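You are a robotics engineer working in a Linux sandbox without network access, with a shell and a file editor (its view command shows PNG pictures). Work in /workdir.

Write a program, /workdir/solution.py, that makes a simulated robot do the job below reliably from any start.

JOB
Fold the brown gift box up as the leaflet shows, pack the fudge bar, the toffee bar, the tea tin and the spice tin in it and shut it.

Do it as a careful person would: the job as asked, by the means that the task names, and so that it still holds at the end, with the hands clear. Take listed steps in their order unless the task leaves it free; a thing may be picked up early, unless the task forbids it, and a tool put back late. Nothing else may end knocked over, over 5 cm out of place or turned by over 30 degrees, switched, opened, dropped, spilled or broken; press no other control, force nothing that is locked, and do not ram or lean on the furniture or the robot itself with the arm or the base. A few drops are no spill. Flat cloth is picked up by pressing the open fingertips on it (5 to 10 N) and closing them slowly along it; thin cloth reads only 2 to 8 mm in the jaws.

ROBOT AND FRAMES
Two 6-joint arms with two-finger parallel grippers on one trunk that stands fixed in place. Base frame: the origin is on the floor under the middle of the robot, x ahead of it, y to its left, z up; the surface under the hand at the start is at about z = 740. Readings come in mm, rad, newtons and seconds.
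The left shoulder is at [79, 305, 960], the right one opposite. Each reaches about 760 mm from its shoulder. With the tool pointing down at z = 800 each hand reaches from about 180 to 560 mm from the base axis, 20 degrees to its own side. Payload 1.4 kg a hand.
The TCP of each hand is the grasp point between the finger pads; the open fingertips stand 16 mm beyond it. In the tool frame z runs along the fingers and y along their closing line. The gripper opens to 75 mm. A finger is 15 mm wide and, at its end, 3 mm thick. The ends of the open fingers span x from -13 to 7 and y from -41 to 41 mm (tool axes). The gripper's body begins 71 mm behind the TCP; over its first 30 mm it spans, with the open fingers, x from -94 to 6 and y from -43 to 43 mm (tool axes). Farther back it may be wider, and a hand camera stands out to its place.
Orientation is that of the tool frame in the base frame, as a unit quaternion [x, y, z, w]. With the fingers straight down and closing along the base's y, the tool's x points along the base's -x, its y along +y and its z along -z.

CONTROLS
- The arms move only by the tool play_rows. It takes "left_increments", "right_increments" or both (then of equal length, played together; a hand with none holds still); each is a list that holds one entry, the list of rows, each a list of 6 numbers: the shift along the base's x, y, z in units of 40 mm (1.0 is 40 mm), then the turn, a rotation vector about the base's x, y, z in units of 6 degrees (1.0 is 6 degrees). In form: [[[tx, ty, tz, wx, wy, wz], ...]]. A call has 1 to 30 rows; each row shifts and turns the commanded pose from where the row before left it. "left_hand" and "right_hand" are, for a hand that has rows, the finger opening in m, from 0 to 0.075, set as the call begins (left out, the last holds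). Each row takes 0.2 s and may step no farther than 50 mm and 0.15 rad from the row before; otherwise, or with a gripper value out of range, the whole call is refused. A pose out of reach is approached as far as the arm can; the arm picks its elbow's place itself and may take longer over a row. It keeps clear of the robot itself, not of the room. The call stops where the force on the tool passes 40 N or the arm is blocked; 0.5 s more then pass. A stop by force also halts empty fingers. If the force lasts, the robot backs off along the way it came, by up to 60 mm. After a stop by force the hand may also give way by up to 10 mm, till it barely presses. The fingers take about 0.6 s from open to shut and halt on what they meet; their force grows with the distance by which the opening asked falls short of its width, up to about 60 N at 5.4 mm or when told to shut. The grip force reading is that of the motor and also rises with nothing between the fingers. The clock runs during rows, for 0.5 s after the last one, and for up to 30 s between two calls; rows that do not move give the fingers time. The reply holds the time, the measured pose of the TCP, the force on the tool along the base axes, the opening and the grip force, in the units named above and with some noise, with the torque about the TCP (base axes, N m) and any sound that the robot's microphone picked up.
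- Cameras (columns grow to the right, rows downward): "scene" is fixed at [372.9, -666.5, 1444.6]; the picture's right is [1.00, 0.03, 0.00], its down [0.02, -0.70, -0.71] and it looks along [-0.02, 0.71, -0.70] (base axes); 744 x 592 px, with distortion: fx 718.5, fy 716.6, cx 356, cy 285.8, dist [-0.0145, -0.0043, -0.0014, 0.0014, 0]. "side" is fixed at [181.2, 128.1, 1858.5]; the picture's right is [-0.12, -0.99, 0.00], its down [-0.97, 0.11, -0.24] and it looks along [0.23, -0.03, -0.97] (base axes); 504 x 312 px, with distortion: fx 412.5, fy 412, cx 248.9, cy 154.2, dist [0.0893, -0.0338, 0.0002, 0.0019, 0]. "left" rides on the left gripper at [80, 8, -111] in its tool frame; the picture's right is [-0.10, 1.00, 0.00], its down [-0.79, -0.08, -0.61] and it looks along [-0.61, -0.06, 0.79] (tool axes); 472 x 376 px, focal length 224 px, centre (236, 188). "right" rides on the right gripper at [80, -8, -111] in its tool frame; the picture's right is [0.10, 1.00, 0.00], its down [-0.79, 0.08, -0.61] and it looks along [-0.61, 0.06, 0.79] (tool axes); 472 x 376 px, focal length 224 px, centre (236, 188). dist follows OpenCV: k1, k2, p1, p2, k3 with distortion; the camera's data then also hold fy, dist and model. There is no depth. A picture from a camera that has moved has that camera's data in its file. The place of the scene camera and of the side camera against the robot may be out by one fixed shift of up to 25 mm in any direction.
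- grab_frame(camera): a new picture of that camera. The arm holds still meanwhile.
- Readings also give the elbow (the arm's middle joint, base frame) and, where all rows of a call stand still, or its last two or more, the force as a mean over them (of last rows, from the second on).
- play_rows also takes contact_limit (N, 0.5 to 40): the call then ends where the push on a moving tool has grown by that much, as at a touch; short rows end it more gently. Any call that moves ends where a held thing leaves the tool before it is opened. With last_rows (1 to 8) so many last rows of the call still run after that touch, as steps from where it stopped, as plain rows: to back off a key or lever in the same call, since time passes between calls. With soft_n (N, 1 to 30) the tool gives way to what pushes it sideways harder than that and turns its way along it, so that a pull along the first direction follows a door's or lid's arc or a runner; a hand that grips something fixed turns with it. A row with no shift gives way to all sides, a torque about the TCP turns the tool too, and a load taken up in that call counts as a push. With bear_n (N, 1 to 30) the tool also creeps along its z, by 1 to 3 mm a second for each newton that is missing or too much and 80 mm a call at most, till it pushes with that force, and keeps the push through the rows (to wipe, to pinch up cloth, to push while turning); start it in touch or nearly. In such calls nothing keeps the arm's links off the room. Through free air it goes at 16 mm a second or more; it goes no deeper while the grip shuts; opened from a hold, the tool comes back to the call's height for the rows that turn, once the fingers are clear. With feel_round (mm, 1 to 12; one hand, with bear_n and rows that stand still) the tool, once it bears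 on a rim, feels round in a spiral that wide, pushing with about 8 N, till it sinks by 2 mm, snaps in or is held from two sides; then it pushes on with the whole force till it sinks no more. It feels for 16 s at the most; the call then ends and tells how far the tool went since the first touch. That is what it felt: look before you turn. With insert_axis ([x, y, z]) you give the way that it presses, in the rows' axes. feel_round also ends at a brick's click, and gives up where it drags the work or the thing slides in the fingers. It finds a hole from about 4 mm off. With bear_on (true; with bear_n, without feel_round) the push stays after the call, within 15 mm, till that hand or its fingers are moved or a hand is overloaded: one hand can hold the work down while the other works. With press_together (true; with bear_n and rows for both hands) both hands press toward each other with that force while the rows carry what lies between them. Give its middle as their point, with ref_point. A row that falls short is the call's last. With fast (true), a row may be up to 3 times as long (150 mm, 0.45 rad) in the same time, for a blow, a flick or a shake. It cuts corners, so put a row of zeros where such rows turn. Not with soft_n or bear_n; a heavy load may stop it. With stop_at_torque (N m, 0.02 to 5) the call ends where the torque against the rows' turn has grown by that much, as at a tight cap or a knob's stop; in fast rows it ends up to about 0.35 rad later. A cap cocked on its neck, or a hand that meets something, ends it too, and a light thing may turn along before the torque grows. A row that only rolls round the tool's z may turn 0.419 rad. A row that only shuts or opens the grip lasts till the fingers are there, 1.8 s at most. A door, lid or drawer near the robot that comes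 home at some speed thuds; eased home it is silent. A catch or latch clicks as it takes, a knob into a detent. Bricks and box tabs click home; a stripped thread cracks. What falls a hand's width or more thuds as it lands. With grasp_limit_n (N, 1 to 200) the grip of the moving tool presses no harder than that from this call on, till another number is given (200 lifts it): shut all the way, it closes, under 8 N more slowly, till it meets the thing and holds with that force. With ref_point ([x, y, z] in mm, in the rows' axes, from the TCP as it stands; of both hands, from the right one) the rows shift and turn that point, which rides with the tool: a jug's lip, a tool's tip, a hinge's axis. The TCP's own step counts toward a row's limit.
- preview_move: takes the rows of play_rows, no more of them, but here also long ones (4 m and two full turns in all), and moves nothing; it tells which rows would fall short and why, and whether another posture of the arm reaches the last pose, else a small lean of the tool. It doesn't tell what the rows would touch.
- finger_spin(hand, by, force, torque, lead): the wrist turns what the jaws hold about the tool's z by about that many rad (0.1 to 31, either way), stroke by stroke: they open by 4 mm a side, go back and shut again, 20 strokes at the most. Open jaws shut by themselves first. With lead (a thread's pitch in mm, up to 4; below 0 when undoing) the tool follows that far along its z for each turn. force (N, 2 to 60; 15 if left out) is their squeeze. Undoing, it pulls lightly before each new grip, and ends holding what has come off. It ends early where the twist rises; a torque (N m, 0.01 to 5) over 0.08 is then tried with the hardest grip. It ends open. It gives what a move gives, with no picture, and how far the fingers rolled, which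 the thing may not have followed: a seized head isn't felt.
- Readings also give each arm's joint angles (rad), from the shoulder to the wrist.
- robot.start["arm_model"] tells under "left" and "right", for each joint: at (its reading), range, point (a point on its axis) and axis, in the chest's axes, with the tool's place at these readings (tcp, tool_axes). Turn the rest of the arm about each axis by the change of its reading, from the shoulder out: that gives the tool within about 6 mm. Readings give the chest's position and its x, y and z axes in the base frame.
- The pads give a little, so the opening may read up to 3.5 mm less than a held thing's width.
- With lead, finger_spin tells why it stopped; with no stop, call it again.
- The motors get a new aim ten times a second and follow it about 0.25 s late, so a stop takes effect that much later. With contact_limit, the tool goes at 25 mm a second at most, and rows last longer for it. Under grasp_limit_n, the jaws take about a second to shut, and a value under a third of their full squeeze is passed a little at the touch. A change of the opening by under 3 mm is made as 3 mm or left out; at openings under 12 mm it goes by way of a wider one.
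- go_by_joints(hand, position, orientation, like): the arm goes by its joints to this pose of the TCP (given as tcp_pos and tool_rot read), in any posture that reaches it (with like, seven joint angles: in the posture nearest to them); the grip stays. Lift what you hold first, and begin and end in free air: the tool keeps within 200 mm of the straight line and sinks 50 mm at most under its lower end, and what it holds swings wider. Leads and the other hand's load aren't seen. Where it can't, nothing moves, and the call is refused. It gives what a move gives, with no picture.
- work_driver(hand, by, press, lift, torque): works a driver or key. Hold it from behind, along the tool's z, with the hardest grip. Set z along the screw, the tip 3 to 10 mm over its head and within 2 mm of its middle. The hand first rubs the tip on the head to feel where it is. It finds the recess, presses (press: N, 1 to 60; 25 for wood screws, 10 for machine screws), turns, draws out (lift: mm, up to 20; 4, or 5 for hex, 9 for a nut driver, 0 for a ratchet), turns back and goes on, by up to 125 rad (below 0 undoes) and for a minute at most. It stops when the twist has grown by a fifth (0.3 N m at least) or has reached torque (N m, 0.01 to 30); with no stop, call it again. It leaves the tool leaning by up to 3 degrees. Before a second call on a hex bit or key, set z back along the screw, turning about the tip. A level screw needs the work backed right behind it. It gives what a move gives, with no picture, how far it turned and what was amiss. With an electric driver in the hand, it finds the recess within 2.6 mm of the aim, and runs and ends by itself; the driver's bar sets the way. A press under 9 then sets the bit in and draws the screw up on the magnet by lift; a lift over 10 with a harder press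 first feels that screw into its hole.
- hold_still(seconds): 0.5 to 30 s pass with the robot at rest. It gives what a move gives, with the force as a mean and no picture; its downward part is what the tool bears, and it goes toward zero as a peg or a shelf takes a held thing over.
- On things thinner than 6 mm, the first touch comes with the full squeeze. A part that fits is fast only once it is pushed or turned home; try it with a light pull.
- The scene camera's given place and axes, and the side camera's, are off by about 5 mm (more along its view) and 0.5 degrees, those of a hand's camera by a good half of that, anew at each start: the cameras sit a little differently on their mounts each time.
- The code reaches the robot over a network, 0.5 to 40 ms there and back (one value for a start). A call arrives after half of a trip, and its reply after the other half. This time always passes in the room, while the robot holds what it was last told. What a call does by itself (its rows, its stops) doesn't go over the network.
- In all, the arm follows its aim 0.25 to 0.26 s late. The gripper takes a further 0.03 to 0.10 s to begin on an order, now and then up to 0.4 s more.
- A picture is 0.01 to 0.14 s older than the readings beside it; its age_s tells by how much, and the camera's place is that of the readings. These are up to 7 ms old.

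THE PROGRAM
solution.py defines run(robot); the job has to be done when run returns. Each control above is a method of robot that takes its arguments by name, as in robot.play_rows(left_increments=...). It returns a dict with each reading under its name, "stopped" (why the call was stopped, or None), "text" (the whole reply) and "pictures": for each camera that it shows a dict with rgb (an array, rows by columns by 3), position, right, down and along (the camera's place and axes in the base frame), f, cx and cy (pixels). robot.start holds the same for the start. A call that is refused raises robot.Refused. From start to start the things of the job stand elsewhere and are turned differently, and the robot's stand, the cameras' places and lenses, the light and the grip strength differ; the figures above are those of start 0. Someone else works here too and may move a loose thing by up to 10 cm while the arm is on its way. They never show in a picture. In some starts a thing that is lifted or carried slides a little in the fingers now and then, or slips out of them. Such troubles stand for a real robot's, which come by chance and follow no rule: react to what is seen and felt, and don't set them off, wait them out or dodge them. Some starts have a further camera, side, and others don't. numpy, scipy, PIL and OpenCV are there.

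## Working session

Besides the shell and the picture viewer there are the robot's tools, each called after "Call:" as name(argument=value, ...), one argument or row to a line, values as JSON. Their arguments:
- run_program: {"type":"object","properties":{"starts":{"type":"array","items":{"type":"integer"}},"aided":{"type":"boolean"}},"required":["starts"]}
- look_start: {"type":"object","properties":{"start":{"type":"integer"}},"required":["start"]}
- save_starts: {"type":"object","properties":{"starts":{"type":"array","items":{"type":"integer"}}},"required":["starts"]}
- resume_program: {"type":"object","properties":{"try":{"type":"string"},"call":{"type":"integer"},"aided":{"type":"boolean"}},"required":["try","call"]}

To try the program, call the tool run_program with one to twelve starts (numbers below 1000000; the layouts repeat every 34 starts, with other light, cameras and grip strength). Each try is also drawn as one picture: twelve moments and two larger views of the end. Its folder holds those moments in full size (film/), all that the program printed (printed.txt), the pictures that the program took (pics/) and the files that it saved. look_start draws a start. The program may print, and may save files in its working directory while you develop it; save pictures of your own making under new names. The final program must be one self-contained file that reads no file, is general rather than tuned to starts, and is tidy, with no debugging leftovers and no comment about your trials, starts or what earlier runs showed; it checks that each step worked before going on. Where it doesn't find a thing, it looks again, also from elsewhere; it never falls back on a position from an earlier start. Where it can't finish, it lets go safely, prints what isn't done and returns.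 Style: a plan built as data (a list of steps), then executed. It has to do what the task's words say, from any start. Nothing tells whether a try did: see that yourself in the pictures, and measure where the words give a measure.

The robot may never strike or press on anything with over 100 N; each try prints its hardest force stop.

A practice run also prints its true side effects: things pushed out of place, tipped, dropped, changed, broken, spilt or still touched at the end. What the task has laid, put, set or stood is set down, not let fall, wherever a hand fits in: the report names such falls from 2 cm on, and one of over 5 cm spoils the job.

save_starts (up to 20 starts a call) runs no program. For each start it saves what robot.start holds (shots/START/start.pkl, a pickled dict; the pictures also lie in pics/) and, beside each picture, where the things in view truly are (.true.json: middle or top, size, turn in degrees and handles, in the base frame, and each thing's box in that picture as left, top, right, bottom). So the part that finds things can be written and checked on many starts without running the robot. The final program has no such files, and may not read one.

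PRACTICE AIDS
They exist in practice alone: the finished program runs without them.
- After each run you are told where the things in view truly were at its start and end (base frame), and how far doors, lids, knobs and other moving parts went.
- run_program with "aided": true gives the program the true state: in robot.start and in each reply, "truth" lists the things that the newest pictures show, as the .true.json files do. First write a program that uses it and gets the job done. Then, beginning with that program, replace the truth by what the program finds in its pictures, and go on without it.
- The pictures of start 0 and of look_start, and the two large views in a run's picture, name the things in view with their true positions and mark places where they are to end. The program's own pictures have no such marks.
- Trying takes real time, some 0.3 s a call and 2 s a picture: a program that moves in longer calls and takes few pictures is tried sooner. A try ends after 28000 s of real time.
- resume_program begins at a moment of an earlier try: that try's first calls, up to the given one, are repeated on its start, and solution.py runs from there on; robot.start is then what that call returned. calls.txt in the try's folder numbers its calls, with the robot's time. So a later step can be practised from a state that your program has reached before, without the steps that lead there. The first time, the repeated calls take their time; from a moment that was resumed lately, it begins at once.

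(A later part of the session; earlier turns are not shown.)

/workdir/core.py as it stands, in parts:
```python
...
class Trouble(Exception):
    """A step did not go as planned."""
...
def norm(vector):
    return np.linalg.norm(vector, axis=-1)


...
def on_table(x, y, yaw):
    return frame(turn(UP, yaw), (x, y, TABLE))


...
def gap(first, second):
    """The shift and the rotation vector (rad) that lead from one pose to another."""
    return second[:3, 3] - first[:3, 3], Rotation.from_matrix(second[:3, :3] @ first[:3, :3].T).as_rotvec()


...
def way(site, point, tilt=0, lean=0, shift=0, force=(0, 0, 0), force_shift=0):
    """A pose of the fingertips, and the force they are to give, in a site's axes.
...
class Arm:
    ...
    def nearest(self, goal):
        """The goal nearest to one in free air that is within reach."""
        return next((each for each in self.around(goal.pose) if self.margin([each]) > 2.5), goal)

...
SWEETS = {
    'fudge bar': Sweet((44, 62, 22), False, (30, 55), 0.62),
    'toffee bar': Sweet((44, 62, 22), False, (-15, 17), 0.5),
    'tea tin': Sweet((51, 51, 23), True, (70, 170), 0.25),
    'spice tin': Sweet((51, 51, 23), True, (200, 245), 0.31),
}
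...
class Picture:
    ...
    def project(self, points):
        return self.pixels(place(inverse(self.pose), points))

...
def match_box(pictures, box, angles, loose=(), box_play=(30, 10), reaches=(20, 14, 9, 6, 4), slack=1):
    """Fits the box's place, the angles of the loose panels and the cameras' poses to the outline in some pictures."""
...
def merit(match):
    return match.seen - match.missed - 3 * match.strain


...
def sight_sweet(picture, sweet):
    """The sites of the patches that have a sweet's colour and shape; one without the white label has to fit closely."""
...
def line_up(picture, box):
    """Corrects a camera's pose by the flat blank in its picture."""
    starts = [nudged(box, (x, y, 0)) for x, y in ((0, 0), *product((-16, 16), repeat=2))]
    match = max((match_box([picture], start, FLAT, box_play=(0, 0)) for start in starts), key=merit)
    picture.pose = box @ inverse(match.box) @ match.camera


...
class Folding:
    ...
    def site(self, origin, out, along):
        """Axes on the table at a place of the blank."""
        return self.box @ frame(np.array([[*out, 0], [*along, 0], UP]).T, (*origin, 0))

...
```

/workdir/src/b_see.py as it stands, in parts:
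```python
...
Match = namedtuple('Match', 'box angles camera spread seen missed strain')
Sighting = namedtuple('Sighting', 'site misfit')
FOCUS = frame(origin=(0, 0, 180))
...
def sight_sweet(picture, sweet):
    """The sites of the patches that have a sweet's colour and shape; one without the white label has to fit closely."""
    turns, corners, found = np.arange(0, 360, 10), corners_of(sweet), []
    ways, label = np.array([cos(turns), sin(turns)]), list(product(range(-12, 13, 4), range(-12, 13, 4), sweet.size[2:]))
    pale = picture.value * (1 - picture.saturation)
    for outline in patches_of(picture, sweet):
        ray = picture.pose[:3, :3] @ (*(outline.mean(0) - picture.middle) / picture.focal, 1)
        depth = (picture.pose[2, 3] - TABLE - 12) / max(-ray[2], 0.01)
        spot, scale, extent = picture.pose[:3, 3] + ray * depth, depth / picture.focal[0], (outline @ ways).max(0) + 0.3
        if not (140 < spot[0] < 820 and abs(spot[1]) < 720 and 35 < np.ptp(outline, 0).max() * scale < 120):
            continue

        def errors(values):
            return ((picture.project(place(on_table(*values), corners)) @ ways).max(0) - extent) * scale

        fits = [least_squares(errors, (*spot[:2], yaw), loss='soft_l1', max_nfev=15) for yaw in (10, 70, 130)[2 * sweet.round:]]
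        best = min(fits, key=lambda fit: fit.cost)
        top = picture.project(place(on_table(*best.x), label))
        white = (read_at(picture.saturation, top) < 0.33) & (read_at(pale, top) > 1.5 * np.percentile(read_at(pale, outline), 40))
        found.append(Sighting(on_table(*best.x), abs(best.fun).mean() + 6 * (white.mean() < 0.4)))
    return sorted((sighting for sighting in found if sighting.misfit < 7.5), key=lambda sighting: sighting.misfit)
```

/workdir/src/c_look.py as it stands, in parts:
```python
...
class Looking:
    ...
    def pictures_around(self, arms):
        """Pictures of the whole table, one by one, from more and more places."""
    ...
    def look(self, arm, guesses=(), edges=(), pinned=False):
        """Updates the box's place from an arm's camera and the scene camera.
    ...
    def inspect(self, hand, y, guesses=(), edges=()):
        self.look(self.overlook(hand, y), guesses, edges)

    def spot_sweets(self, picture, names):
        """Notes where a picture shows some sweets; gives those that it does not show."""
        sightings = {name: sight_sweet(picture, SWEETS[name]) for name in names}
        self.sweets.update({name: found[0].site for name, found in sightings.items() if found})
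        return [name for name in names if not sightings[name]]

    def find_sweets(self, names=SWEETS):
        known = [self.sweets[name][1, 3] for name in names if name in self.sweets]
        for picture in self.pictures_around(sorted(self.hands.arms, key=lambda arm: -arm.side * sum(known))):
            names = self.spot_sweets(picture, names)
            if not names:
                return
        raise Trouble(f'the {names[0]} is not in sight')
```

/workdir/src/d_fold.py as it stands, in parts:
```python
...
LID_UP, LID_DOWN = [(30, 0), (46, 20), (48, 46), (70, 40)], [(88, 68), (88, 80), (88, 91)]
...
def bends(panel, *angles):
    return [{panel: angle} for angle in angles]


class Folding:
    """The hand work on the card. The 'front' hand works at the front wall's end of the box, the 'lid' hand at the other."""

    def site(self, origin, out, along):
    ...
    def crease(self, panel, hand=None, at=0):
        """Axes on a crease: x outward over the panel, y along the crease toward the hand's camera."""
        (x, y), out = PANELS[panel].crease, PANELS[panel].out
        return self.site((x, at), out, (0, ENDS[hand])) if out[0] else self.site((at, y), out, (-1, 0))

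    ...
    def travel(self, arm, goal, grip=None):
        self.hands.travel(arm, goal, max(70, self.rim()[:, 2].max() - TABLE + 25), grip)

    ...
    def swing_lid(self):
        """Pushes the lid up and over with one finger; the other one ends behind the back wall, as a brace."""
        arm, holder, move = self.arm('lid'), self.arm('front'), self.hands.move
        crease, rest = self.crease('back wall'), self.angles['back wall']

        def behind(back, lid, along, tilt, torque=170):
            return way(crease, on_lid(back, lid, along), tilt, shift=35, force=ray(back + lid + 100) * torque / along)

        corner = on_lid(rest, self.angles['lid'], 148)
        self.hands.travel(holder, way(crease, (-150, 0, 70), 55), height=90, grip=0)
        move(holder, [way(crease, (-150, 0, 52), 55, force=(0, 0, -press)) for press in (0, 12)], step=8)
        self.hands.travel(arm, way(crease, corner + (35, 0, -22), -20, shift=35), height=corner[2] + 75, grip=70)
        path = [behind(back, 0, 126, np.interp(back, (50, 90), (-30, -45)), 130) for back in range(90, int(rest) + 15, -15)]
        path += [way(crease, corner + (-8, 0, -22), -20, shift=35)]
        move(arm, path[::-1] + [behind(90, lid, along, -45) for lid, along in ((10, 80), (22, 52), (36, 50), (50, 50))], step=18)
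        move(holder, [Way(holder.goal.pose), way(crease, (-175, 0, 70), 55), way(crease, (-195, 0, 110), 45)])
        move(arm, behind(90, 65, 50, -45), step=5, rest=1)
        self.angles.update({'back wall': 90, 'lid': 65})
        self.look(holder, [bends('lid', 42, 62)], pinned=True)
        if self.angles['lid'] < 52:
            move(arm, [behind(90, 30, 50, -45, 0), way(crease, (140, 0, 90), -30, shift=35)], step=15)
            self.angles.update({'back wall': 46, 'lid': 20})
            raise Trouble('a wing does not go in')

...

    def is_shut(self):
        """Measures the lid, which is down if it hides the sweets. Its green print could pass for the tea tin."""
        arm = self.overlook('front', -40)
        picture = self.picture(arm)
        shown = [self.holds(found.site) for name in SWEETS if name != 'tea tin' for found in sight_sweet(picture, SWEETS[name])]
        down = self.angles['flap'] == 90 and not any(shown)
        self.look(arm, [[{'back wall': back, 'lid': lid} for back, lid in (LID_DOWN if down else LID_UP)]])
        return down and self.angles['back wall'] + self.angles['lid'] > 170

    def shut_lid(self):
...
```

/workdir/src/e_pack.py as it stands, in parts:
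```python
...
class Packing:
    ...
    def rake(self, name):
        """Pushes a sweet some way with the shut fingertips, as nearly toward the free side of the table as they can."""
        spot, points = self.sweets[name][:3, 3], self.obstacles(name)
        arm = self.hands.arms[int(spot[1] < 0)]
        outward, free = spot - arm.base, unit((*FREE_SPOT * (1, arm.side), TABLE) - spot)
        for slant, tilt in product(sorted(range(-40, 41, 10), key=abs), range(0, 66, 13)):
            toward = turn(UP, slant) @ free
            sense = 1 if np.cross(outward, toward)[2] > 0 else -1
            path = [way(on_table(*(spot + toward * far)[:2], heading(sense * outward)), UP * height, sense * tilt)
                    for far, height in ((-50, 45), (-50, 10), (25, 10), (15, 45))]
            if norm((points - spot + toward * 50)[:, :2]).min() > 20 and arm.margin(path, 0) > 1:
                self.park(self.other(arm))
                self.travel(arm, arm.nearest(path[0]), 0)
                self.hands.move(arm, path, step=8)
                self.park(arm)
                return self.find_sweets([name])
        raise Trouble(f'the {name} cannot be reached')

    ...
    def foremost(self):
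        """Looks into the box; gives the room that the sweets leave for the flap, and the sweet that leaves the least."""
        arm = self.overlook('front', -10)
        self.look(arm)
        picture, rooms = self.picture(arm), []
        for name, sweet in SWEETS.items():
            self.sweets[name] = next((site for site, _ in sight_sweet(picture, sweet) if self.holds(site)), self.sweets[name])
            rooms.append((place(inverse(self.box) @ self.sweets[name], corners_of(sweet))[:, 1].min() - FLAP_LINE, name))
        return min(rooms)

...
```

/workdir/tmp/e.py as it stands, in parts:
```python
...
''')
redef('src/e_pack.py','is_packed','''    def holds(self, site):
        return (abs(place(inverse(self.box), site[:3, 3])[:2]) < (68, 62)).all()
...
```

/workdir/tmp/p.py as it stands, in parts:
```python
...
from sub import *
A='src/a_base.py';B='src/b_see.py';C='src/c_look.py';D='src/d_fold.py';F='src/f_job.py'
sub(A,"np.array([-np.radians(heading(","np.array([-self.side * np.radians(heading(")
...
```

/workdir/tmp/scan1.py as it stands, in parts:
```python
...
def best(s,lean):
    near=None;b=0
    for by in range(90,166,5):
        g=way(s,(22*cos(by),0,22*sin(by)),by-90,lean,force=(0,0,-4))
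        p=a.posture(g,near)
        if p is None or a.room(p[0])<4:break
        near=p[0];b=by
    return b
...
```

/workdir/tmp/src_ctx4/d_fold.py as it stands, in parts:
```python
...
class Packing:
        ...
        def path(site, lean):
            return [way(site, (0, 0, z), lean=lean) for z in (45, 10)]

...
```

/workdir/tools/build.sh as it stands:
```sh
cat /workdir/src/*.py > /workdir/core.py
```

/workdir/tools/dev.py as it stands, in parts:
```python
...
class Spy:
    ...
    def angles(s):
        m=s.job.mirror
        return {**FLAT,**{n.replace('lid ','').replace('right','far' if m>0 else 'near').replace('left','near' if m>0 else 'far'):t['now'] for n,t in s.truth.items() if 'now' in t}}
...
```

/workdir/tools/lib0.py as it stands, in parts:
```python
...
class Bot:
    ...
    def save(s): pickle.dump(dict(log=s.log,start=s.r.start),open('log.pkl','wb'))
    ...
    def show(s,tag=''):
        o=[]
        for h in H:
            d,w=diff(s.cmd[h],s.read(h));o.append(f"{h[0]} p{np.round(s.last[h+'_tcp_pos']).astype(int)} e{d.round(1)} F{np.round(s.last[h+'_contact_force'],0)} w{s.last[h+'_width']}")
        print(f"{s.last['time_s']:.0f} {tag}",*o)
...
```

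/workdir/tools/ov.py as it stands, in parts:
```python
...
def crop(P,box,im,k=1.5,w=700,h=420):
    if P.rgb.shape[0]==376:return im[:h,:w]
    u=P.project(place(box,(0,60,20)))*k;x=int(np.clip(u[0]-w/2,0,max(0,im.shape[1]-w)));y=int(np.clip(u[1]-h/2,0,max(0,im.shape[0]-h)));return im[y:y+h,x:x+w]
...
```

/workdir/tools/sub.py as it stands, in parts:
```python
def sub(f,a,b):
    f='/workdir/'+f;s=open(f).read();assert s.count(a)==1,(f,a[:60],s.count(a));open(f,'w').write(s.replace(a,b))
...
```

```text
truly, at the start (base frame, mm): brown gift box middle [408.0, -57.0, 741.0], turned -20.0 degrees; fudge bar middle [543.0, 381.0, 751.0], turned -100.0 degrees; brown gift box inside top [408.0, -55.0, 743.0], turned -20.0 degrees; toffee bar middle [337.0, -446.0, 751.0], turned -46.0 degrees; tea tin middle [266.0, 134.0, 751.0], turned -132.0 degrees; spice tin middle [412.0, -334.0, 751.0], turned -167.0 degrees; brown gift box inner wall middle [353.0, -210.0, 741.0], turned to -0.0 degrees (shut 90.0, open 0.0); brown gift box left back ear middle [340.0, 78.0, 741.0], turned to 0.0 degrees (shut 90.0, open 0.0); brown gift box wall top middle [363.0, -183.0, 741.0], turned to -0.0 degrees (shut 90.0, open 0.0); brown gift box left lid wing middle [384.0, 172.0, 741.0], turned to 0.0 degrees (shut 90.0, open 0.0); brown gift box front wall middle [373.0, -156.0, 741.0], turned to -0.0 degrees (shut 90.0, open 0.0); brown gift box left front ear middle [269.0, -119.0, 741.0], turned to -0.0 degrees (shut 90.0, open 0.0); brown gift box left side middle [305.0, -20.0, 741.0], turned to -0.0 degrees (shut 90.0, open 0.0); brown gift box back wall middle [443.0, 42.0, 741.0], turned to -0.0 degrees (shut 90.0, open 0.0); brown gift box right front ear middle [476.0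, -193.0, 741.0], turned to -0.0 degrees (shut 90.0, open 0.0); brown gift box lid middle [476.0, 135.0, 741.0], turned to 0.0 degrees (shut 90.0, open 0.0)
truly, at the end (base frame, mm): brown gift box middle [384.0, -28.0, 741.0], turned 0.0 degrees; fudge bar middle [420.0, 6.0, 754.0], turned 90.0 degrees; brown gift box inside top [384.0, -27.0, 743.0], turned 0.0 degrees; toffee bar middle [348.0, -57.0, 754.0], turned 90.0 degrees; tea tin middle [348.0, 8.0, 754.0], turned -162.0 degrees; brown gift box wall top middle [384.0, -104.0, 793.0], turned to 88.3 degrees (shut 90.0, open 0.0); brown gift box left front ear middle [329.0, -104.0, 767.0], turned to 89.6 degrees (shut 90.0, open 0.0); brown gift box front wall middle [384.0, -108.0, 767.0], turned to 89.4 degrees (shut 90.0, open 0.0); brown gift box inner wall middle [384.0, -100.0, 768.0], turned to 90.9 degrees (shut 90.0, open 0.0); brown gift box lid flap middle [384.0, -96.0, 773.0], turned to 87.7 degrees (shut 90.0, open 0.0); brown gift box right front ear middle [439.0, -104.0, 767.0], turned to 89.6 degrees (shut 90.0, open 0.0); brown gift box left back ear middle [329.0, 48.0, 767.0], turned to 89.5 degrees (shut 90.0, open 0.0); brown gift box back wall middle [384.0, 52.0, 767.0], turned to 87.5 degrees (shut 90.0, open 0.0); brown gift box lid middle [384.0, -21.0, 793.0], turned to 91.9 degrees (shut 90.0, open 0.0); brown gift box right back ear middle [440.0, 48.0, 767.0], turned to 89.4 degrees (shut 90.0, open 0.0); brown gift box left lid wing middle [306.0, -24.0, 774.0], turned to 92.6 degrees (shut 90.0, open 0.0)
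truly, parts that move: brown gift box inner wall turns from 90 (shut) to 0 (open) degrees: -0 at the start, -0 to 115.3 on the way, 90.9 at the end; brown gift box left back ear turns from 90 (shut) to 0 (open) degrees: 0 at the start, -70.7 to 167.6 on the way, 89.5 at the end; brown gift box wall top turns from 90 (shut) to 0 (open) degrees: -0 at the start, -0 to 97.3 on the way, 88.3 at the end; brown gift box left lid wing turns from 90 (shut) to 0 (open) degrees: 0 at the start, 0 to 172 on the way, 92.6 at the end; brown gift box front wall turns from 90 (shut) to 0 (open) degrees: -0 at the start, -0 to 90.5 on the way, 89.4 at the end; brown gift box left front ear turns from 90 (shut) to 0 (open) degrees: -0 at the start, -70.7 to 170.6 on the way, 89.6 at the end; brown gift box left side turns from 90 (shut) to 0 (open) degrees: -0 at the start, -0 to 159.1 on the way, 90.2 at the end; brown gift box back wall turns from 90 (shut) to 0 (open) degrees: -0 at the start, -1.7 to 90.5 on the way, 87.5 at the end
The box is folded, packed and shut.

start 245: the program ran to its end; ended at 822 s after 561 calls; force stops 1, the hardest at 40 N; side effects: none; picture: runs/076_start245/film.png
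truly, at the start (base frame, mm): brown gift box middle [481.0, -55.0, 741.0], turned 30.0 degrees; fudge bar middle [610.0, 298.0, 751.0], turned -130.0 degrees; brown gift box inside top [480.0, -53.0, 743.0], turned 30.0 degrees; toffee bar middle [407.0, -373.0, 751.0], turned -20.0 degrees; tea tin middle [431.0, 411.0, 751.0], turned 29.0 degrees; spice tin middle [439.0, -282.0, 751.0], turned -67.0 degrees; brown gift box left side middle [385.0, -109.0, 741.0], turned to -0.0 degrees (shut 90.0, open 0.0); brown gift box left back ear middle [334.0, -19.0, 741.0], turned to 0.0 degrees (shut 90.0, open 0.0); brown gift box left front ear middle [438.0, -200.0, 741.0], turned to -0.0 degrees (shut 90.0, open 0.0); brown gift box left lid wing middle [292.0, 76.0, 741.0], turned to 0.0 degrees (shut 90.0, open 0.0); brown gift box back wall middle [429.0, 36.0, 741.0], turned to -0.0 degrees (shut 90.0, open 0.0); brown gift box front wall middle [533.0, -146.0, 741.0], turned to -0.0 degrees (shut 90.0, open 0.0); brown gift box wall top middle [547.0, -171.0, 741.0], turned to -0.0 degrees (shut 90.0, open 0.0); brown gift box lid flap middle [332.0, 205.0, 741.0], turned to 0.0 degrees (shut 90.0, open 0.0); brown gift box inner wall middle [561.0, -196.0, 741.0], turned to -0.0 degrees (shut 90.0, open 0.0); brown gift box lid middle [379.0, 122.0, 741.0], turned to 0.0 degrees (shut 90.0, open 0.0)
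truly, at the end (base frame, mm): brown gift box middle [386.0, -29.0, 741.0], turned -1.0 degrees; fudge bar middle [419.0, 4.0, 754.0], turned 90.0 degrees; brown gift box inside top [386.0, -27.0, 743.0], turned -1.0 degrees; toffee bar middle [349.0, -57.0, 754.0], turned 89.0 degrees; tea tin middle [349.0, 11.0, 754.0], turned -63.0 degrees; spice tin middle [422.0, -60.0, 754.0], turned 7.0 degrees; brown gift box wall top middle [385.0, -105.0, 792.0], turned to 91.0 degrees (shut 90.0, open 0.0); brown gift box left front ear middle [331.0, -104.0, 767.0], turned to 89.6 degrees (shut 90.0, open 0.0); brown gift box front wall middle [385.0, -108.0, 767.0], turned to 89.4 degrees (shut 90.0, open 0.0); brown gift box lid flap middle [385.0, -97.0, 774.0], turned to 87.9 degrees (shut 90.0, open 0.0); brown gift box inner wall middle [385.0, -101.0, 767.0], turned to 88.2 degrees (shut 90.0, open 0.0); brown gift box right front ear middle [440.0, -105.0, 767.0], turned to 89.6 degrees (shut 90.0, open 0.0); brown gift box left back ear middle [332.0, 48.0, 767.0], turned to 89.5 degrees (shut 90.0, open 0.0); brown gift box back wall middle [387.0, 51.0, 767.0], turned to 87.5 degrees (shut 90.0, open 0.0); brown gift box lid middle [386.0, -22.0, 794.0], turned to 91.7 degrees (shut 90.0, open 0.0); brown gift box left lid wing middle [307.0, -25.0, 774.0], turned to 92.8 degrees (shut 90.0, open 0.0)
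truly, parts that move: brown gift box left side turns from 90 (shut) to 0 (open) degrees: -0 at the start, -0 to 161.1 on the way, 90.9 at the end; brown gift box left back ear turns from 90 (shut) to 0 (open) degrees: 0 at the start, -78.1 to 171 on the way, 89.5 at the end; brown gift box left front ear turns from 90 (shut) to 0 (open) degrees: -0 at the start, -78.2 to 170.5 on the way, 89.6 at the end; brown gift box left lid wing turns from 90 (shut) to 0 (open) degrees: 0 at the start, 0 to 172 on the way, 92.8 at the end; brown gift box back wall turns from 90 (shut) to 0 (open) degrees: -0 at the start, -1.9 to 90.5 on the way, 87.5 at the end; brown gift box front wall turns from 90 (shut) to 0 (open) degrees: -0 at the start, -0 to 90.5 on the way, 89.4 at the end; brown gift box wall top turns from 90 (shut) to 0 (open) degrees: -0 at the start, -0 to 97.7 on the way, 91 at the end; brown gift box lid flap turns from 90 (shut) to 0 (open) degrees: 0 at the start, 0 to 134.6 on the way, 87.9 at the end
The box is folded, packed and shut.

start 246: the program ran to its end; ended at 1142 s after 756 calls; force stops 1, the hardest at 40 N; side effects: none; picture: runs/076_start246/film.png
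truly, at the start (base frame, mm): brown gift box middle [443.0, 122.0, 741.0], turned 18.0 degrees; fudge bar middle [390.0, 560.0, 751.0], turned 86.0 degrees; brown gift box inside top [442.0, 123.0, 743.0], turned 18.0 degrees; toffee bar middle [482.0, -229.0, 751.0], turned 98.0 degrees; tea tin middle [482.0, 494.0, 751.0], turned 131.0 degrees; spice tin middle [469.0, -140.0, 751.0], turned 117.0 degrees; brown gift box left lid wing middle [285.0, 289.0, 741.0], turned to 0.0 degrees (shut 90.0, open 0.0); brown gift box lid middle [380.0, 316.0, 741.0], turned to 0.0 degrees (shut 90.0, open 0.0); brown gift box left back ear middle [306.0, 187.0, 741.0], turned to 0.0 degrees (shut 90.0, open 0.0); brown gift box lid flap middle [351.0, 406.0, 741.0], turned to 0.0 degrees (shut 90.0, open 0.0); brown gift box back wall middle [410.0, 222.0, 741.0], turned to -0.0 degrees (shut 90.0, open 0.0); brown gift box right lid wing middle [473.0, 350.0, 741.0], turned to 0.0 degrees (shut 90.0, open 0.0); brown gift box right back ear middle [515.0, 255.0, 741.0], turned to 0.0 degrees (shut 90.0, open 0.0); brown gift box left side middle [338.0, 88.0, 741.0], turned to -0.0 degrees (shut 90.0, open 0.0); brown gift box right side middle [547.0, 156.0, 741.0], turned to -0.0 degrees (shut 90.0, open 0.0); brown gift box left front ear middle [371.0, -12.0, 741.0], turned to -0.0 degrees (shut 90.0, open 0.0)
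truly, at the end (base frame, mm): brown gift box middle [383.0, -201.0, 741.0], turned -1.0 degrees; fudge bar middle [416.0, -175.0, 754.0], turned -90.0 degrees; brown gift box inside top [383.0, -199.0, 743.0], turned -1.0 degrees; toffee bar middle [345.0, -228.0, 754.0], turned 89.0 degrees; tea tin middle [336.0, -163.0, 754.0], turned 12.0 degrees; spice tin middle [417.0, -240.0, 754.0], turned 180.0 degrees; brown gift box wall top middle [382.0, -277.0, 792.0], turned to 91.6 degrees (shut 90.0, open 0.0); brown gift box left front ear middle [328.0, -276.0, 767.0], turned to 89.6 degrees (shut 90.0, open 0.0); brown gift box front wall middle [382.0, -280.0, 767.0], turned to 89.4 degrees (shut 90.0, open 0.0); brown gift box inner wall middle [382.0, -273.0, 767.0], turned to 87.6 degrees (shut 90.0, open 0.0); brown gift box right front ear middle [437.0, -277.0, 767.0], turned to 89.6 degrees (shut 90.0, open 0.0); brown gift box left side middle [299.0, -199.0, 767.0], turned to 90.6 degrees (shut 90.0, open 0.0); brown gift box right side middle [467.0, -202.0, 767.0], turned to 89.5 degrees (shut 90.0, open 0.0); brown gift box left back ear middle [329.0, -123.0, 767.0], turned to 87.1 degrees (shut 90.0, open 0.0); brown gift box right back ear middle [440.0, -125.0, 767.0], turned to 88.3 degrees (shut 90.0, open 0.0); brown gift box back wall middle [384.0, -100.0, 755.0], turned to 31.1 degrees (shut 90.0, open 0.0)
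truly, parts that move: brown gift box left lid wing turns from 90 (shut) to 0 (open) degrees: 0 at the start, 0 to 172 on the way, 93.4 at the end; brown gift box lid turns from 90 (shut) to 0 (open) degrees: 0 at the start, -82 to 1.6 on the way, -41 at the end; brown gift box left back ear turns from 90 (shut) to 0 (open) degrees: 0 at the start, -73.3 to 169.9 on the way, 87.1 at the end; brown gift box lid flap turns from 90 (shut) to 0 (open) degrees: 0 at the start, 0 to 134 on the way, 71.5 at the end; brown gift box back wall turns from 90 (shut) to 0 (open) degrees: -0 at the start, -1.9 to 88.2 on the way, 31.1 at the end; brown gift box right lid wing turns from 90 (shut) to 0 (open) degrees: 0 at the start, 0 to 172 on the way, 92.8 at the end; brown gift box right back ear turns from 90 (shut) to 0 (open) degrees: 0 at the start, -76.7 to 171.9 on the way, 88.3 at the end; brown gift box left side turns from 90 (shut) to 0 (open) degrees: -0 at the start, -0 to 159.8 on the way, 90.6 at the end
shut the lid: the lid does not stay shut
shut the lid: a wing does not go in
shut the lid: the lid does not stay shut
shut the lid: the left hand was held up
shut the lid: a wing does not go in
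shut the lid: the box does not look as it should
Not done: shut the lid

start 264: the program ran to its end; ended at 860 s after 582 calls; force stops 0; side effects: none; picture: runs/076_start264/film.png
truly, at the start (base frame, mm): brown gift box middle [348.0, -187.0, 741.0], turned 35.0 degrees; fudge bar middle [336.0, 348.0, 751.0], turned -2.0 degrees; brown gift box inside top [347.0, -186.0, 743.0], turned 35.0 degrees; toffee bar middle [555.0, -441.0, 751.0], turned 8.0 degrees; tea tin middle [432.0, 145.0, 751.0], turned 105.0 degrees; spice tin middle [475.0, -520.0, 751.0], turned 162.0 degrees; brown gift box right lid wing middle [310.0, 40.0, 741.0], turned to 0.0 degrees (shut 90.0, open 0.0); brown gift box left front ear middle [318.0, -336.0, 741.0], turned to -0.0 degrees (shut 90.0, open 0.0); brown gift box lid middle [230.0, -20.0, 741.0], turned to -0.0 degrees (shut 90.0, open 0.0); brown gift box wall top middle [424.0, -297.0, 741.0], turned to -0.0 degrees (shut 90.0, open 0.0); brown gift box front wall middle [408.0, -273.0, 741.0], turned to -0.0 degrees (shut 90.0, open 0.0); brown gift box inner wall middle [441.0, -320.0, 741.0], turned to -0.0 degrees (shut 90.0, open 0.0); brown gift box lid flap middle [176.0, 58.0, 741.0], turned to 0.0 degrees (shut 90.0, open 0.0); brown gift box right back ear middle [377.0, -39.0, 741.0], turned to 0.0 degrees (shut 90.0, open 0.0); brown gift box back wall middle [287.0, -101.0, 741.0], turned to -0.0 degrees (shut 90.0, open 0.0); brown gift box left side middle [258.0, -250.0, 741.0], turned to 0.0 degrees (shut 90.0, open 0.0)
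truly, at the end (base frame, mm): brown gift box middle [387.0, -28.0, 741.0], turned 0.0 degrees; fudge bar middle [419.0, 7.0, 754.0], turned -89.0 degrees; brown gift box inside top [387.0, -26.0, 743.0], turned 0.0 degrees; toffee bar middle [349.0, -55.0, 754.0], turned 91.0 degrees; tea tin middle [349.0, 11.0, 754.0], turned 43.0 degrees; brown gift box wall top middle [387.0, -104.0, 793.0], turned to 90.1 degrees (shut 90.0, open 0.0); brown gift box left front ear middle [332.0, -104.0, 767.0], turned to 89.6 degrees (shut 90.0, open 0.0); brown gift box front wall middle [387.0, -107.0, 767.0], turned to 89.4 degrees (shut 90.0, open 0.0); brown gift box inner wall middle [387.0, -100.0, 767.0], turned to 89.1 degrees (shut 90.0, open 0.0); brown gift box lid flap middle [387.0, -96.0, 773.0], turned to 87.7 degrees (shut 90.0, open 0.0); brown gift box right front ear middle [442.0, -104.0, 767.0], turned to 89.6 degrees (shut 90.0, open 0.0); brown gift box left back ear middle [331.0, 48.0, 767.0], turned to 89.5 degrees (shut 90.0, open 0.0); brown gift box back wall middle [386.0, 52.0, 767.0], turned to 87.5 degrees (shut 90.0, open 0.0); brown gift box lid middle [387.0, -21.0, 793.0], turned to 91.9 degrees (shut 90.0, open 0.0); brown gift box left lid wing middle [308.0, -25.0, 774.0], turned to 92.7 degrees (shut 90.0, open 0.0); brown gift box left side middle [303.0, -28.0, 767.0], turned to 90.2 degrees (shut 90.0, open 0.0)
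truly, parts that move: brown gift box right lid wing turns from 90 (shut) to 0 (open) degrees: 0 at the start, 0 to 172 on the way, 92 at the end; brown gift box left front ear turns from 90 (shut) to 0 (open) degrees: -0 at the start, -78.7 to 168 on the way, 89.6 at the end; brown gift box lid turns from 90 (shut) to 0 (open) degrees: -0 at the start, -0.5 to 92.1 on the way, 91.9 at the end; brown gift box wall top turns from 90 (shut) to 0 (open) degrees: -0 at the start, -0 to 97.9 on the way, 90.1 at the end; brown gift box front wall turns from 90 (shut) to 0 (open) degrees: -0 at the start, -0 to 90.5 on the way, 89.4 at the end; brown gift box inner wall turns from 90 (shut) to 0 (open) degrees: -0 at the start, -0 to 109.6 on the way, 89.1 at the end; brown gift box lid flap turns from 90 (shut) to 0 (open) degrees: 0 at the start, 0 to 133.7 on the way, 87.7 at the end; brown gift box right back ear turns from 90 (shut) to 0 (open) degrees: 0 at the start, -77.2 to 171.9 on the way, 89.4 at the end
pack the tea tin: the left hand was held up
The box is folded, packed and shut.
```

```bash
cd /workdir && cp solution.py solution_076.py; ls runs/076_start246/pics | grep png | awk -F_ '$1>545' | tr '\n' ' '; echo; awk '$1>=535 && $1<=640' runs/076_start246/calls.txt | awk '{printf "%s:%s:%s ",$1,$2,substr($4,1,2)}'
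```

```text
555_left.png 559_right.png 561_right.png 570_right.png 573_left.png 575_left.png 585_left.png 588_right.png 590_right.png 599_right.png 601_right.png 602_scene.png 603_right.png 605_right.png 606_right.png 607_scene.png 614_right.png 615_scene.png 628_right.png 629_right.png 630_scene.png 637_scene.png 639_right.png 640_scene.png 642_right.png 643_right.png 644_scene.png 646_right.png 647_scene.png 654_right.png 655_scene.png 662_right.png 663_scene.png 671_scene.png 673_right.png 674_scene.png 676_right.png 677_right.png 678_scene.png 685_right.png 686_scene.png 699_right.png 700_right.png 701_scene.png 708_scene.png 710_right.png 711_scene.png 713_right.png 714_right.png 715_scene.png 727_scene.png 729_right.png 730_scene.png 732_right.png 733_right.png 734_scene.png 741_right.png 742_scene.png 750_scene.png 752_right.png 753_scene.png 755_right.png 756_right.png 757_scene.png 764_right.png 765_scene.png 778_right.png 779_right.png 780_scene.png 
535:771.7:pl 536:777.0:pl 537:778.8:pl 538:779.7:pl 539:781.1:pl 540:782.0:pl 541:782.0:gr 542:785.5:pl 543:790.4:pl 544:790.4:gr 545:791.4:pl 546:791.4:gr 547:792.1:pl 548:793.3:pl 549:796.4:pl 550:802.3:pl 551:804.1:pl 552:805.0:pl 553:806.3:pl 554:807.2:pl 555:807.2:gr 556:810.8:pl 557:815.2:pl 558:815.2:gr 559:816.2:pl 560:816.2:gr 561:817.0:pl 562:818.1:pl 563:821.2:pl 564:825.6:pl 565:827.3:pl 566:828.2:pl 567:829.6:pl 568:830.5:pl 569:830.5:gr 570:831.9:pl 571:831.9:gr 572:831.9:gr 573:832.3:gr 574:833.8:pl 575:833.8:gr 576:834.1:gr 577:834.2:gr 578:839.5:pl 579:841.0:pl 580:844.7:pl 581:849.3:pl 582:851.2:pl 583:852.5:pl 584:852.5:gr 585:852.5:gr 586:856.6:pl 587:859.3:pl 588:861.0:pl 589:862.0:pl 590:863.7:pl 591:864.8:pl 592:865.8:pl 593:867.9:pl 594:869.6:pl 595:871.3:pl 596:875.1:pl 597:879.3:pl 598:879.3:gr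 599:879.5:gr 600:879.5:gr 601:882.5:pl 602:884.0:pl 603:885.2:pl 604:886.7:pl 605:889.4:pl 606:890.8:pl 607:890.8:gr 608:892.6:pl 609:892.6:gr 610:892.7:gr 611:894.1:pl 612:894.1:gr 613:894.5:gr 614:894.5:gr 615:899.4:pl 616:899.4:gr 617:899.4:gr 618:901.8:pl 619:903.3:pl 620:906.5:pl 621:907.6:pl 622:908.5:pl 623:910.9:pl 624:910.9:gr 625:910.9:gr 626:916.6:pl 627:918.2:pl 628:921.7:pl 629:926.3:pl 630:928.3:pl 631:929.6:pl 632:929.6:gr 633:929.6:gr 634:934.6:pl 635:935.7:pl 636:937.3:pl 637:938.4:pl 638:939.9:pl 639:943.2:pl 640:946.8:pl 
```

View /workdir/runs/076_start246/film.png

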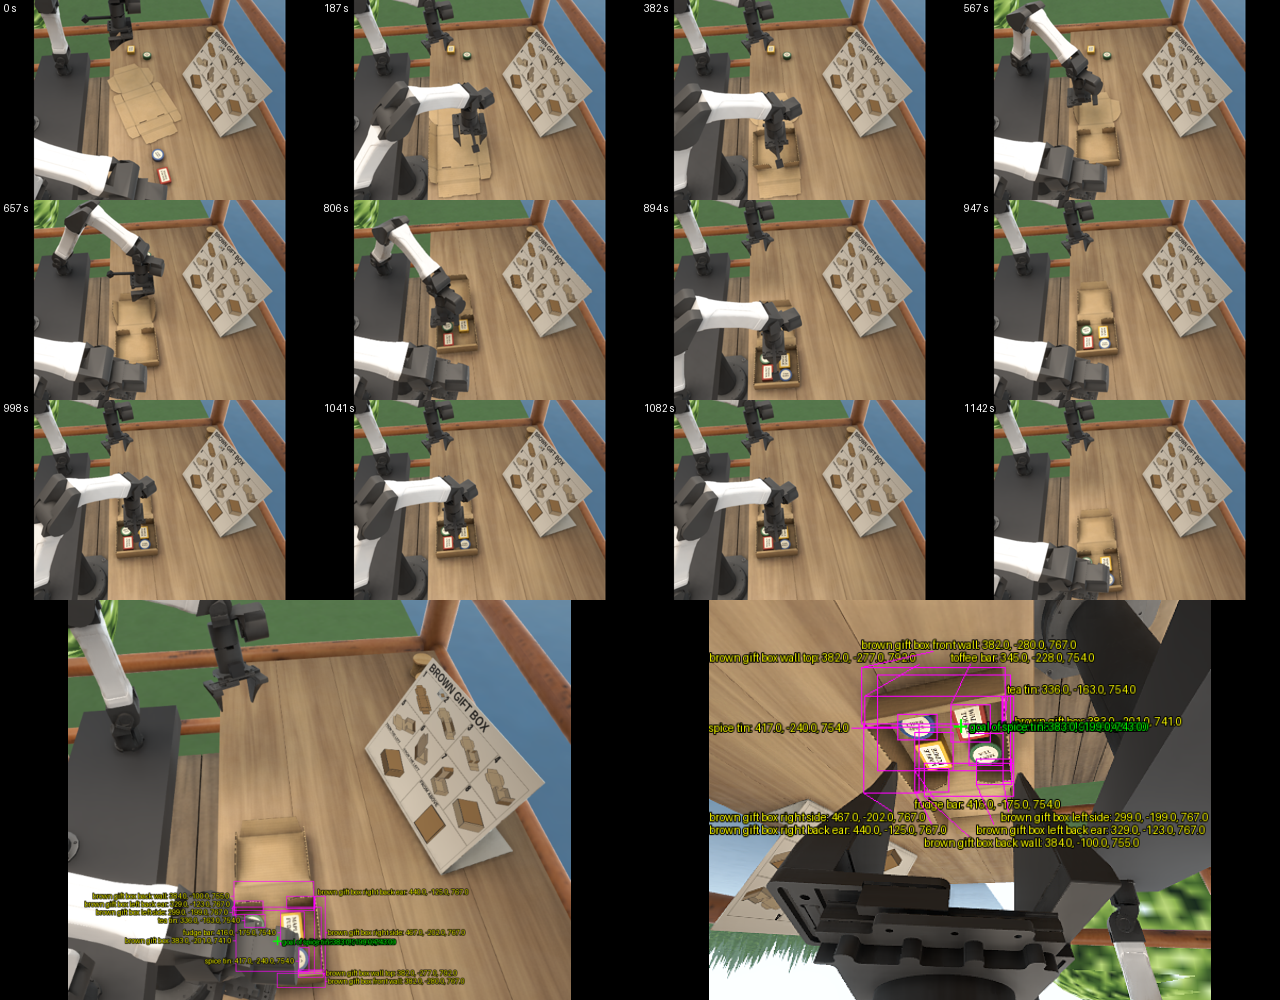

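```bash
cd /workdir && python3 -c "
from PIL import Image, ImageDraw
fs=['606_right','607_scene','614_right','615_scene']
W=Image.new('RGB',(1200,900))
for i,f in enumerate(fs):
    im=Image.open(f'runs/076_start246/pics/{f}.png').convert('RGB')
    if 'scene' in f: im=im.crop((80,110,520,440)).resize((600,450))
    ImageDraw.Draw(im).text((2,2),f,fill='yellow'); W.paste(im,((i%2)*600,(i//2)*450))
W.save('/tmp/chk.png')
"; cat tools/bench.py | head -50
```

```text
"""resume in the middle of an unaided try with the calibration of another run of that start"""
import pickle,dev
from core import *
def load(robot,run,step):
    j=dev.Dev(robot);R=j.robot;truth=dict(R.truth);dev.core.print=lambda *a:R.say('!!',R.n,*a)
    d,j.hands.arms,_,R.truth=pickle.load(open('/workdir/runs/%s/ck_%d.pkl'%(run,step),'rb'));j.__dict__.update(d)
    for c in('scene','left','right'):R.grab_frame(c)
    j.hands.take(R.hold_still(seconds=.5));j.box=R.box();return j
def pretend(arm,*goals):
    """set the model's command as if the arm had been sent through the goals"""
    arm.restart()
    for g in goals:arm.advance(g)
```

View /tmp/chk.png

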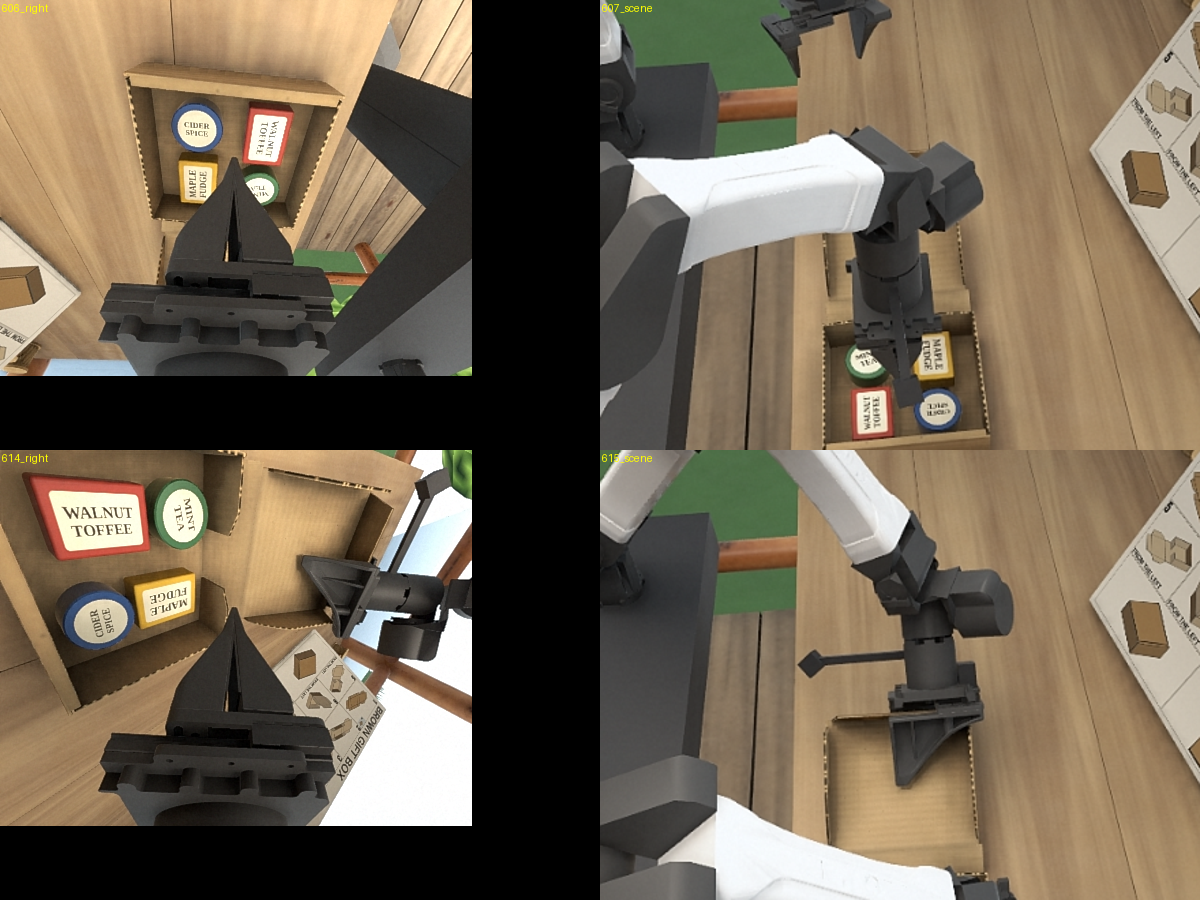

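```bash
cd /workdir && export OMP_NUM_THREADS=1 && cat > tools/offline.py <<'EOF'
import sys,json,glob
sys.path.insert(0,'/workdir')
import numpy as np, core as c
from PIL import Image
def load(run,name):
    cam=name.split('_')[1]
    try: d=json.load(open(f'/workdir/runs/{run}/pics/{name}.json'))
    except FileNotFoundError: d=json.load(open(f'/workdir/runs/{run}/pics/000_{cam}.json'))
    d['rgb']=np.array(Image.open(f'/workdir/runs/{run}/pics/{name}.png').convert('RGB'))
    return c.Picture(d)
def names(run,cam): return sorted(f.split('/')[-1][:-4] for f in glob.glob(f'/workdir/runs/{run}/pics/*_{cam}.png'))
EOF
cat > /tmp/a.py <<'EOF'
import sys; sys.path.insert(0,'/workdir/tools')
from offline import *
r='076_start241'
ns=names(r,'scene')
for n in ns[:7]+ns[-4:]:
    p=load(r,n)
    print(n,[(s.site[:2,3].round().tolist(),round(s.misfit,1)) for s in c.sight_sweet(p,c.SWEETS['toffee bar'])][:3])
print([n for n in sorted(names(r,'left')+names(r,'right')) if 35<int(n[:3])<90])
r='076_start246'
p=load(r,names(r,'scene')[2]); b0=c.on_table(443,122,18); c.line_up(p,b0); sc=c.match_box([p],b0,c.FLAT,box_play=(0,0),reaches=(9,6,4,4)).camera
A=dict.fromkeys(c.PANELS,90.); A.update({'floor':0,'back wall':32,'lid':0,'flap':72,'near wing':93,'far wing':93})
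h,s=load(r,'606_right'),load(r,'607_scene'); s.pose,s.play=sc,(2.5,.1); h.play=(15,3)
m=c.match_box([h,s],c.on_table(385,-30,0),A); h.pose,h.play=m.camera,(.7,.25); print(m.box[:3,3],m.seen,m.missed)
for b,l in c.LID_UP:
    k=c.match_box([h,s],m.box,{**A,'back wall':b,'lid':l},['back wall','lid'],(3,1),(14,9,6,4),4)
    print((b,l),round(k.angles['back wall']),round(k.angles['lid']),round(c.merit(k),1),round(k.seen),round(k.missed))
EOF
python3 /tmp/a.py
```

```text
000_scene []
004_scene []
005_scene []
045_scene []
046_scene []
067_scene []
087_scene []
546_scene []
549_scene []
556_scene []
559_scene []
['038_right', '040_right', '043_right', '048_left', '051_left', '053_left', '055_left', '058_left', '062_right', '064_right', '069_left', '071_left', '082_left', '086_right']
[387.52995094 -31.22330617 740.        ] 331.2754744126769 126.39501119204468
(30, 0) 32 -1 196.5 327 130
(46, 20) 33 11 198.5 324 125
(48, 46) 33 33 184.4 320 135
(70, 40) 69 42 42.5 270 227
```

```bash
cd /workdir && export OMP_NUM_THREADS=1 && cat > /tmp/a.py <<'EOF'
import sys; sys.path.insert(0,'/workdir/tools')
from offline import *
from PIL import ImageDraw
r='076_start241'
ns=[n for n in sorted(names(r,'left')+names(r,'right')) if 46<int(n[:3])<68]
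W=Image.new('RGB',(944,376));k=0
for n in ns:
    p=load(r,n); f=c.sight_sweet(p,c.SWEETS['toffee bar'])
    print(n,[(s.site[:2,3].round().tolist(),round(float(s.misfit),1)) for s in f][:3])
    if n in ns[-2:]:
        im=Image.fromarray(p.rgb); d=ImageDraw.Draw(im)
        for s in f[:1]:
            u,v=p.project(s.site[:3,3]); d.ellipse((u-20,v-20,u+20,v+20),outline='cyan')
        W.paste(im,(472*k,0));k+=1
W.save('/tmp/chk.png')
EOF
python3 /tmp/a.py
```

```text
048_left []
051_left []
053_left []
055_left []
058_left []
062_right []
064_right [([807.0, 502.0], 6.9), ([807.0, 502.0], 7.0), ([807.0, 502.0], 7.0)]
```

View /tmp/chk.png

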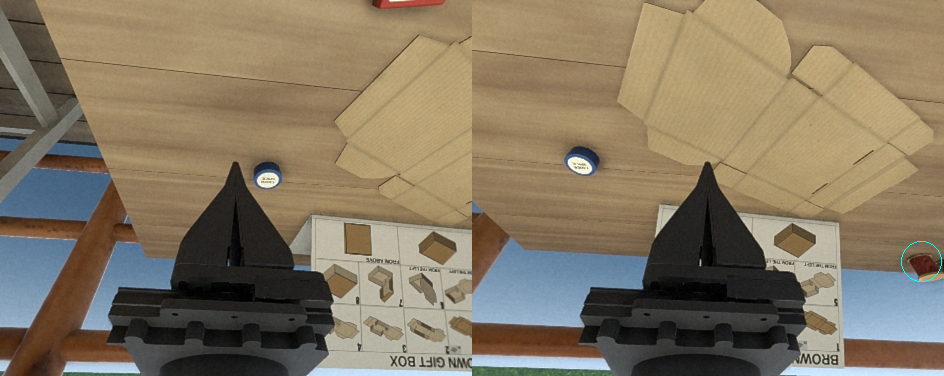

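```bash
cd /workdir && export OMP_NUM_THREADS=1 && python3 - <<'EOF'
import sys; sys.path.insert(0,'tools')
from sub import sub
sub('src/b_see.py',"Sighting = namedtuple('Sighting', 'site misfit')","Sighting = namedtuple('Sighting', 'site labelled misfit')")
sub('src/b_see.py',"""        found.append(Sighting(on_table(*best.x), abs(best.fun).mean() + 6 * (white.mean() < 0.4)))
""","""        labelled = white.mean() >= 0.4
        found.append(Sighting(on_table(*best.x), labelled, abs(best.fun).mean() + 6 * (not labelled)))
""")
sub('src/c_look.py','''    def spot_sweets(self, picture, names):
        """Notes where a picture shows some sweets; gives those that it does not show."""
        sightings = {name: sight_sweet(picture, SWEETS[name]) for name in names}
        self.sweets.update({name: found[0].site for name, found in sightings.items() if found})
        return [name for name in names if not sightings[name]]
''','''    def spot_sweets(self, picture, names, radius=130):
        """Notes where a picture shows some sweets; gives those that it does not show.

        A patch without a label counts only within a radius of where the sweet was last seen.
        """
        def distance(name, site):
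            return norm(gap(self.sweets[name], site)[0]) if name in self.sweets else np.inf

        sites = {name: [site for site, labelled, _ in sight_sweet(picture, SWEETS[name]) if labelled or distance(name, site) <= radius]
                 for name in names}
        self.sweets.update({name: found[0] for name, found in sites.items() if found})
        return [name for name in names if not sites[name]]
''')
sub('src/c_look.py','''        for picture in self.pictures_around(sorted(self.hands.arms, key=lambda arm: -arm.side * sum(known))):
            names = self.spot_sweets(picture, names)
            if not names:
                return
''','''        for radius in 130, np.inf:
            for picture in self.pictures_around(sorted(self.hands.arms, key=lambda arm: -arm.side * sum(known))):
                names = self.spot_sweets(picture, names, radius)
                if not names:
                    return
''')
sub('src/e_pack.py',"next((site for site, _ in sight_sweet(picture, sweet)","next((site for site, *_ in sight_sweet(picture, sweet)")
sub('src/e_pack.py',"""        raise Trouble(f'the {name} cannot be reached')""","""        self.find_sweets([name])
        raise Trouble(f'the {name} cannot be reached')""")
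sub('src/d_fold.py',"""        self.look(holder, [bends('lid', 42, 62)], pinned=True)
        if self.angles['lid'] < 52:
""","""        self.look(holder, [bends('lid', 42, 62) + lid_states(LID_UP[:2])], pinned=True)
        if self.angles['lid'] < 28:
            self.angles['back wall'] = rest
            raise Trouble('the lid has slipped off the finger')
        if self.angles['lid'] < 52:
""")
sub('src/d_fold.py',"""    return [{panel: angle} for angle in angles]
""","""    return [{panel: angle} for angle in angles]


def lid_states(pairs):
    return [{'back wall': back, 'lid': lid} for back, lid in pairs]
""")
sub('src/d_fold.py',"""        down = self.angles['flap'] == 90 and not any(shown)
        self.look(arm, [[{'back wall': back, 'lid': lid} for back, lid in (LID_DOWN if down else LID_UP)]])
        return down and self.angles['back wall'] + self.angles['lid'] > 170
""","""        if self.angles['flap'] == 90 and not any(shown):
            self.look(arm, [lid_states(LID_DOWN)])
            return self.angles['back wall'] + self.angles['lid'] > 170
        self.gauge_lid(LID_UP if self.angles['lid'] else LID_UP[:1])
        return False
""")
sub('src/d_fold.py',"""    def is_shut(self):
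""",'''    def gauge_lid(self, pairs):
        """Measures the open lid from in front, where the hand does not hide it."""
        arm = self.arm('front')
        self.hands.travel(arm, arm.nearest(way(self.crease('back wall'), (-195, 0, 110), 45)))
        self.look(arm, [lid_states(pairs)])
        self.inspect('front', -40)

    def is_shut(self):
''')
EOF
sh tools/build.sh; grep -n -E "sight_sweet|spot_sweets|def look|Sighting" tools/dev.py tools/dry.py; sed -n '/def look/,/^    def [a-k]/p' tools/dev.py | head -20
```

```text
tools/dev.py:54:    def look(s,arm,guesses=(),edges=(),pinned=False):
tools/dev.py:82:    def spot_sweets(s,picture,names,*a):
tools/dev.py:84:        left=super().spot_sweets(picture,names,*a);R=s.robot;R.log[-1]['sweets']=list(names)
    def look(s,arm,guesses=(),edges=(),pinned=False):
        R=s.robot
        if DRY:
            s.angles.update({k:-35 for k in edges if s.angles[k]==0})
            for g in guesses:
                s.angles.update(min(g,key=lambda b:sum(abs(s.angles[k]-v-(35 if 'ear' in k and s.angles[k]==0 else 0)+(15 if g[0][k]==4 else 0)) for k,v in b.items())))
            return
        old=s.box
        try:super().look(arm,guesses,edges,pinned)
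        finally:
            names=list(dict.fromkeys(k for g in guesses for k in g[0]))+list(edges);e=R.log[-1];e.update(guesses=guesses,edges=edges)
            if 'brown gift box' in R.truth:
                A=R.angles();d,w=gap(R.box(),s.box);e.update(tbox=R.box(),tangles=A);bad=norm(d)>7 or abs(w[2])>.04 or any(abs(s.angles[k]-A[k])>7 for k in names)
                line=f'   look {R.n} {caller()} err {fi([*d[:2],np.degrees(w[2])])}',*[f'{ab(k)} {s.angles[k]:.0f}/{A[k]:.0f}' for k in names]
                R.say(*line,'VISION') if bad else print(*line,file=R.tr)
                if s.crutch and bad:
                    s.angles.update({k:A[k] for k in names})
                    if norm(d)>6 or abs(w[2])>.05:s.box=R.box()
            else:print(f'   look {R.n} {caller()} moved {fi(gap(old,s.box)[0][:2])}',*[f'{ab(k)} {s.angles[k]:.0f}' for k in names],file=R.tr)
    def seat_tabs(s):
```

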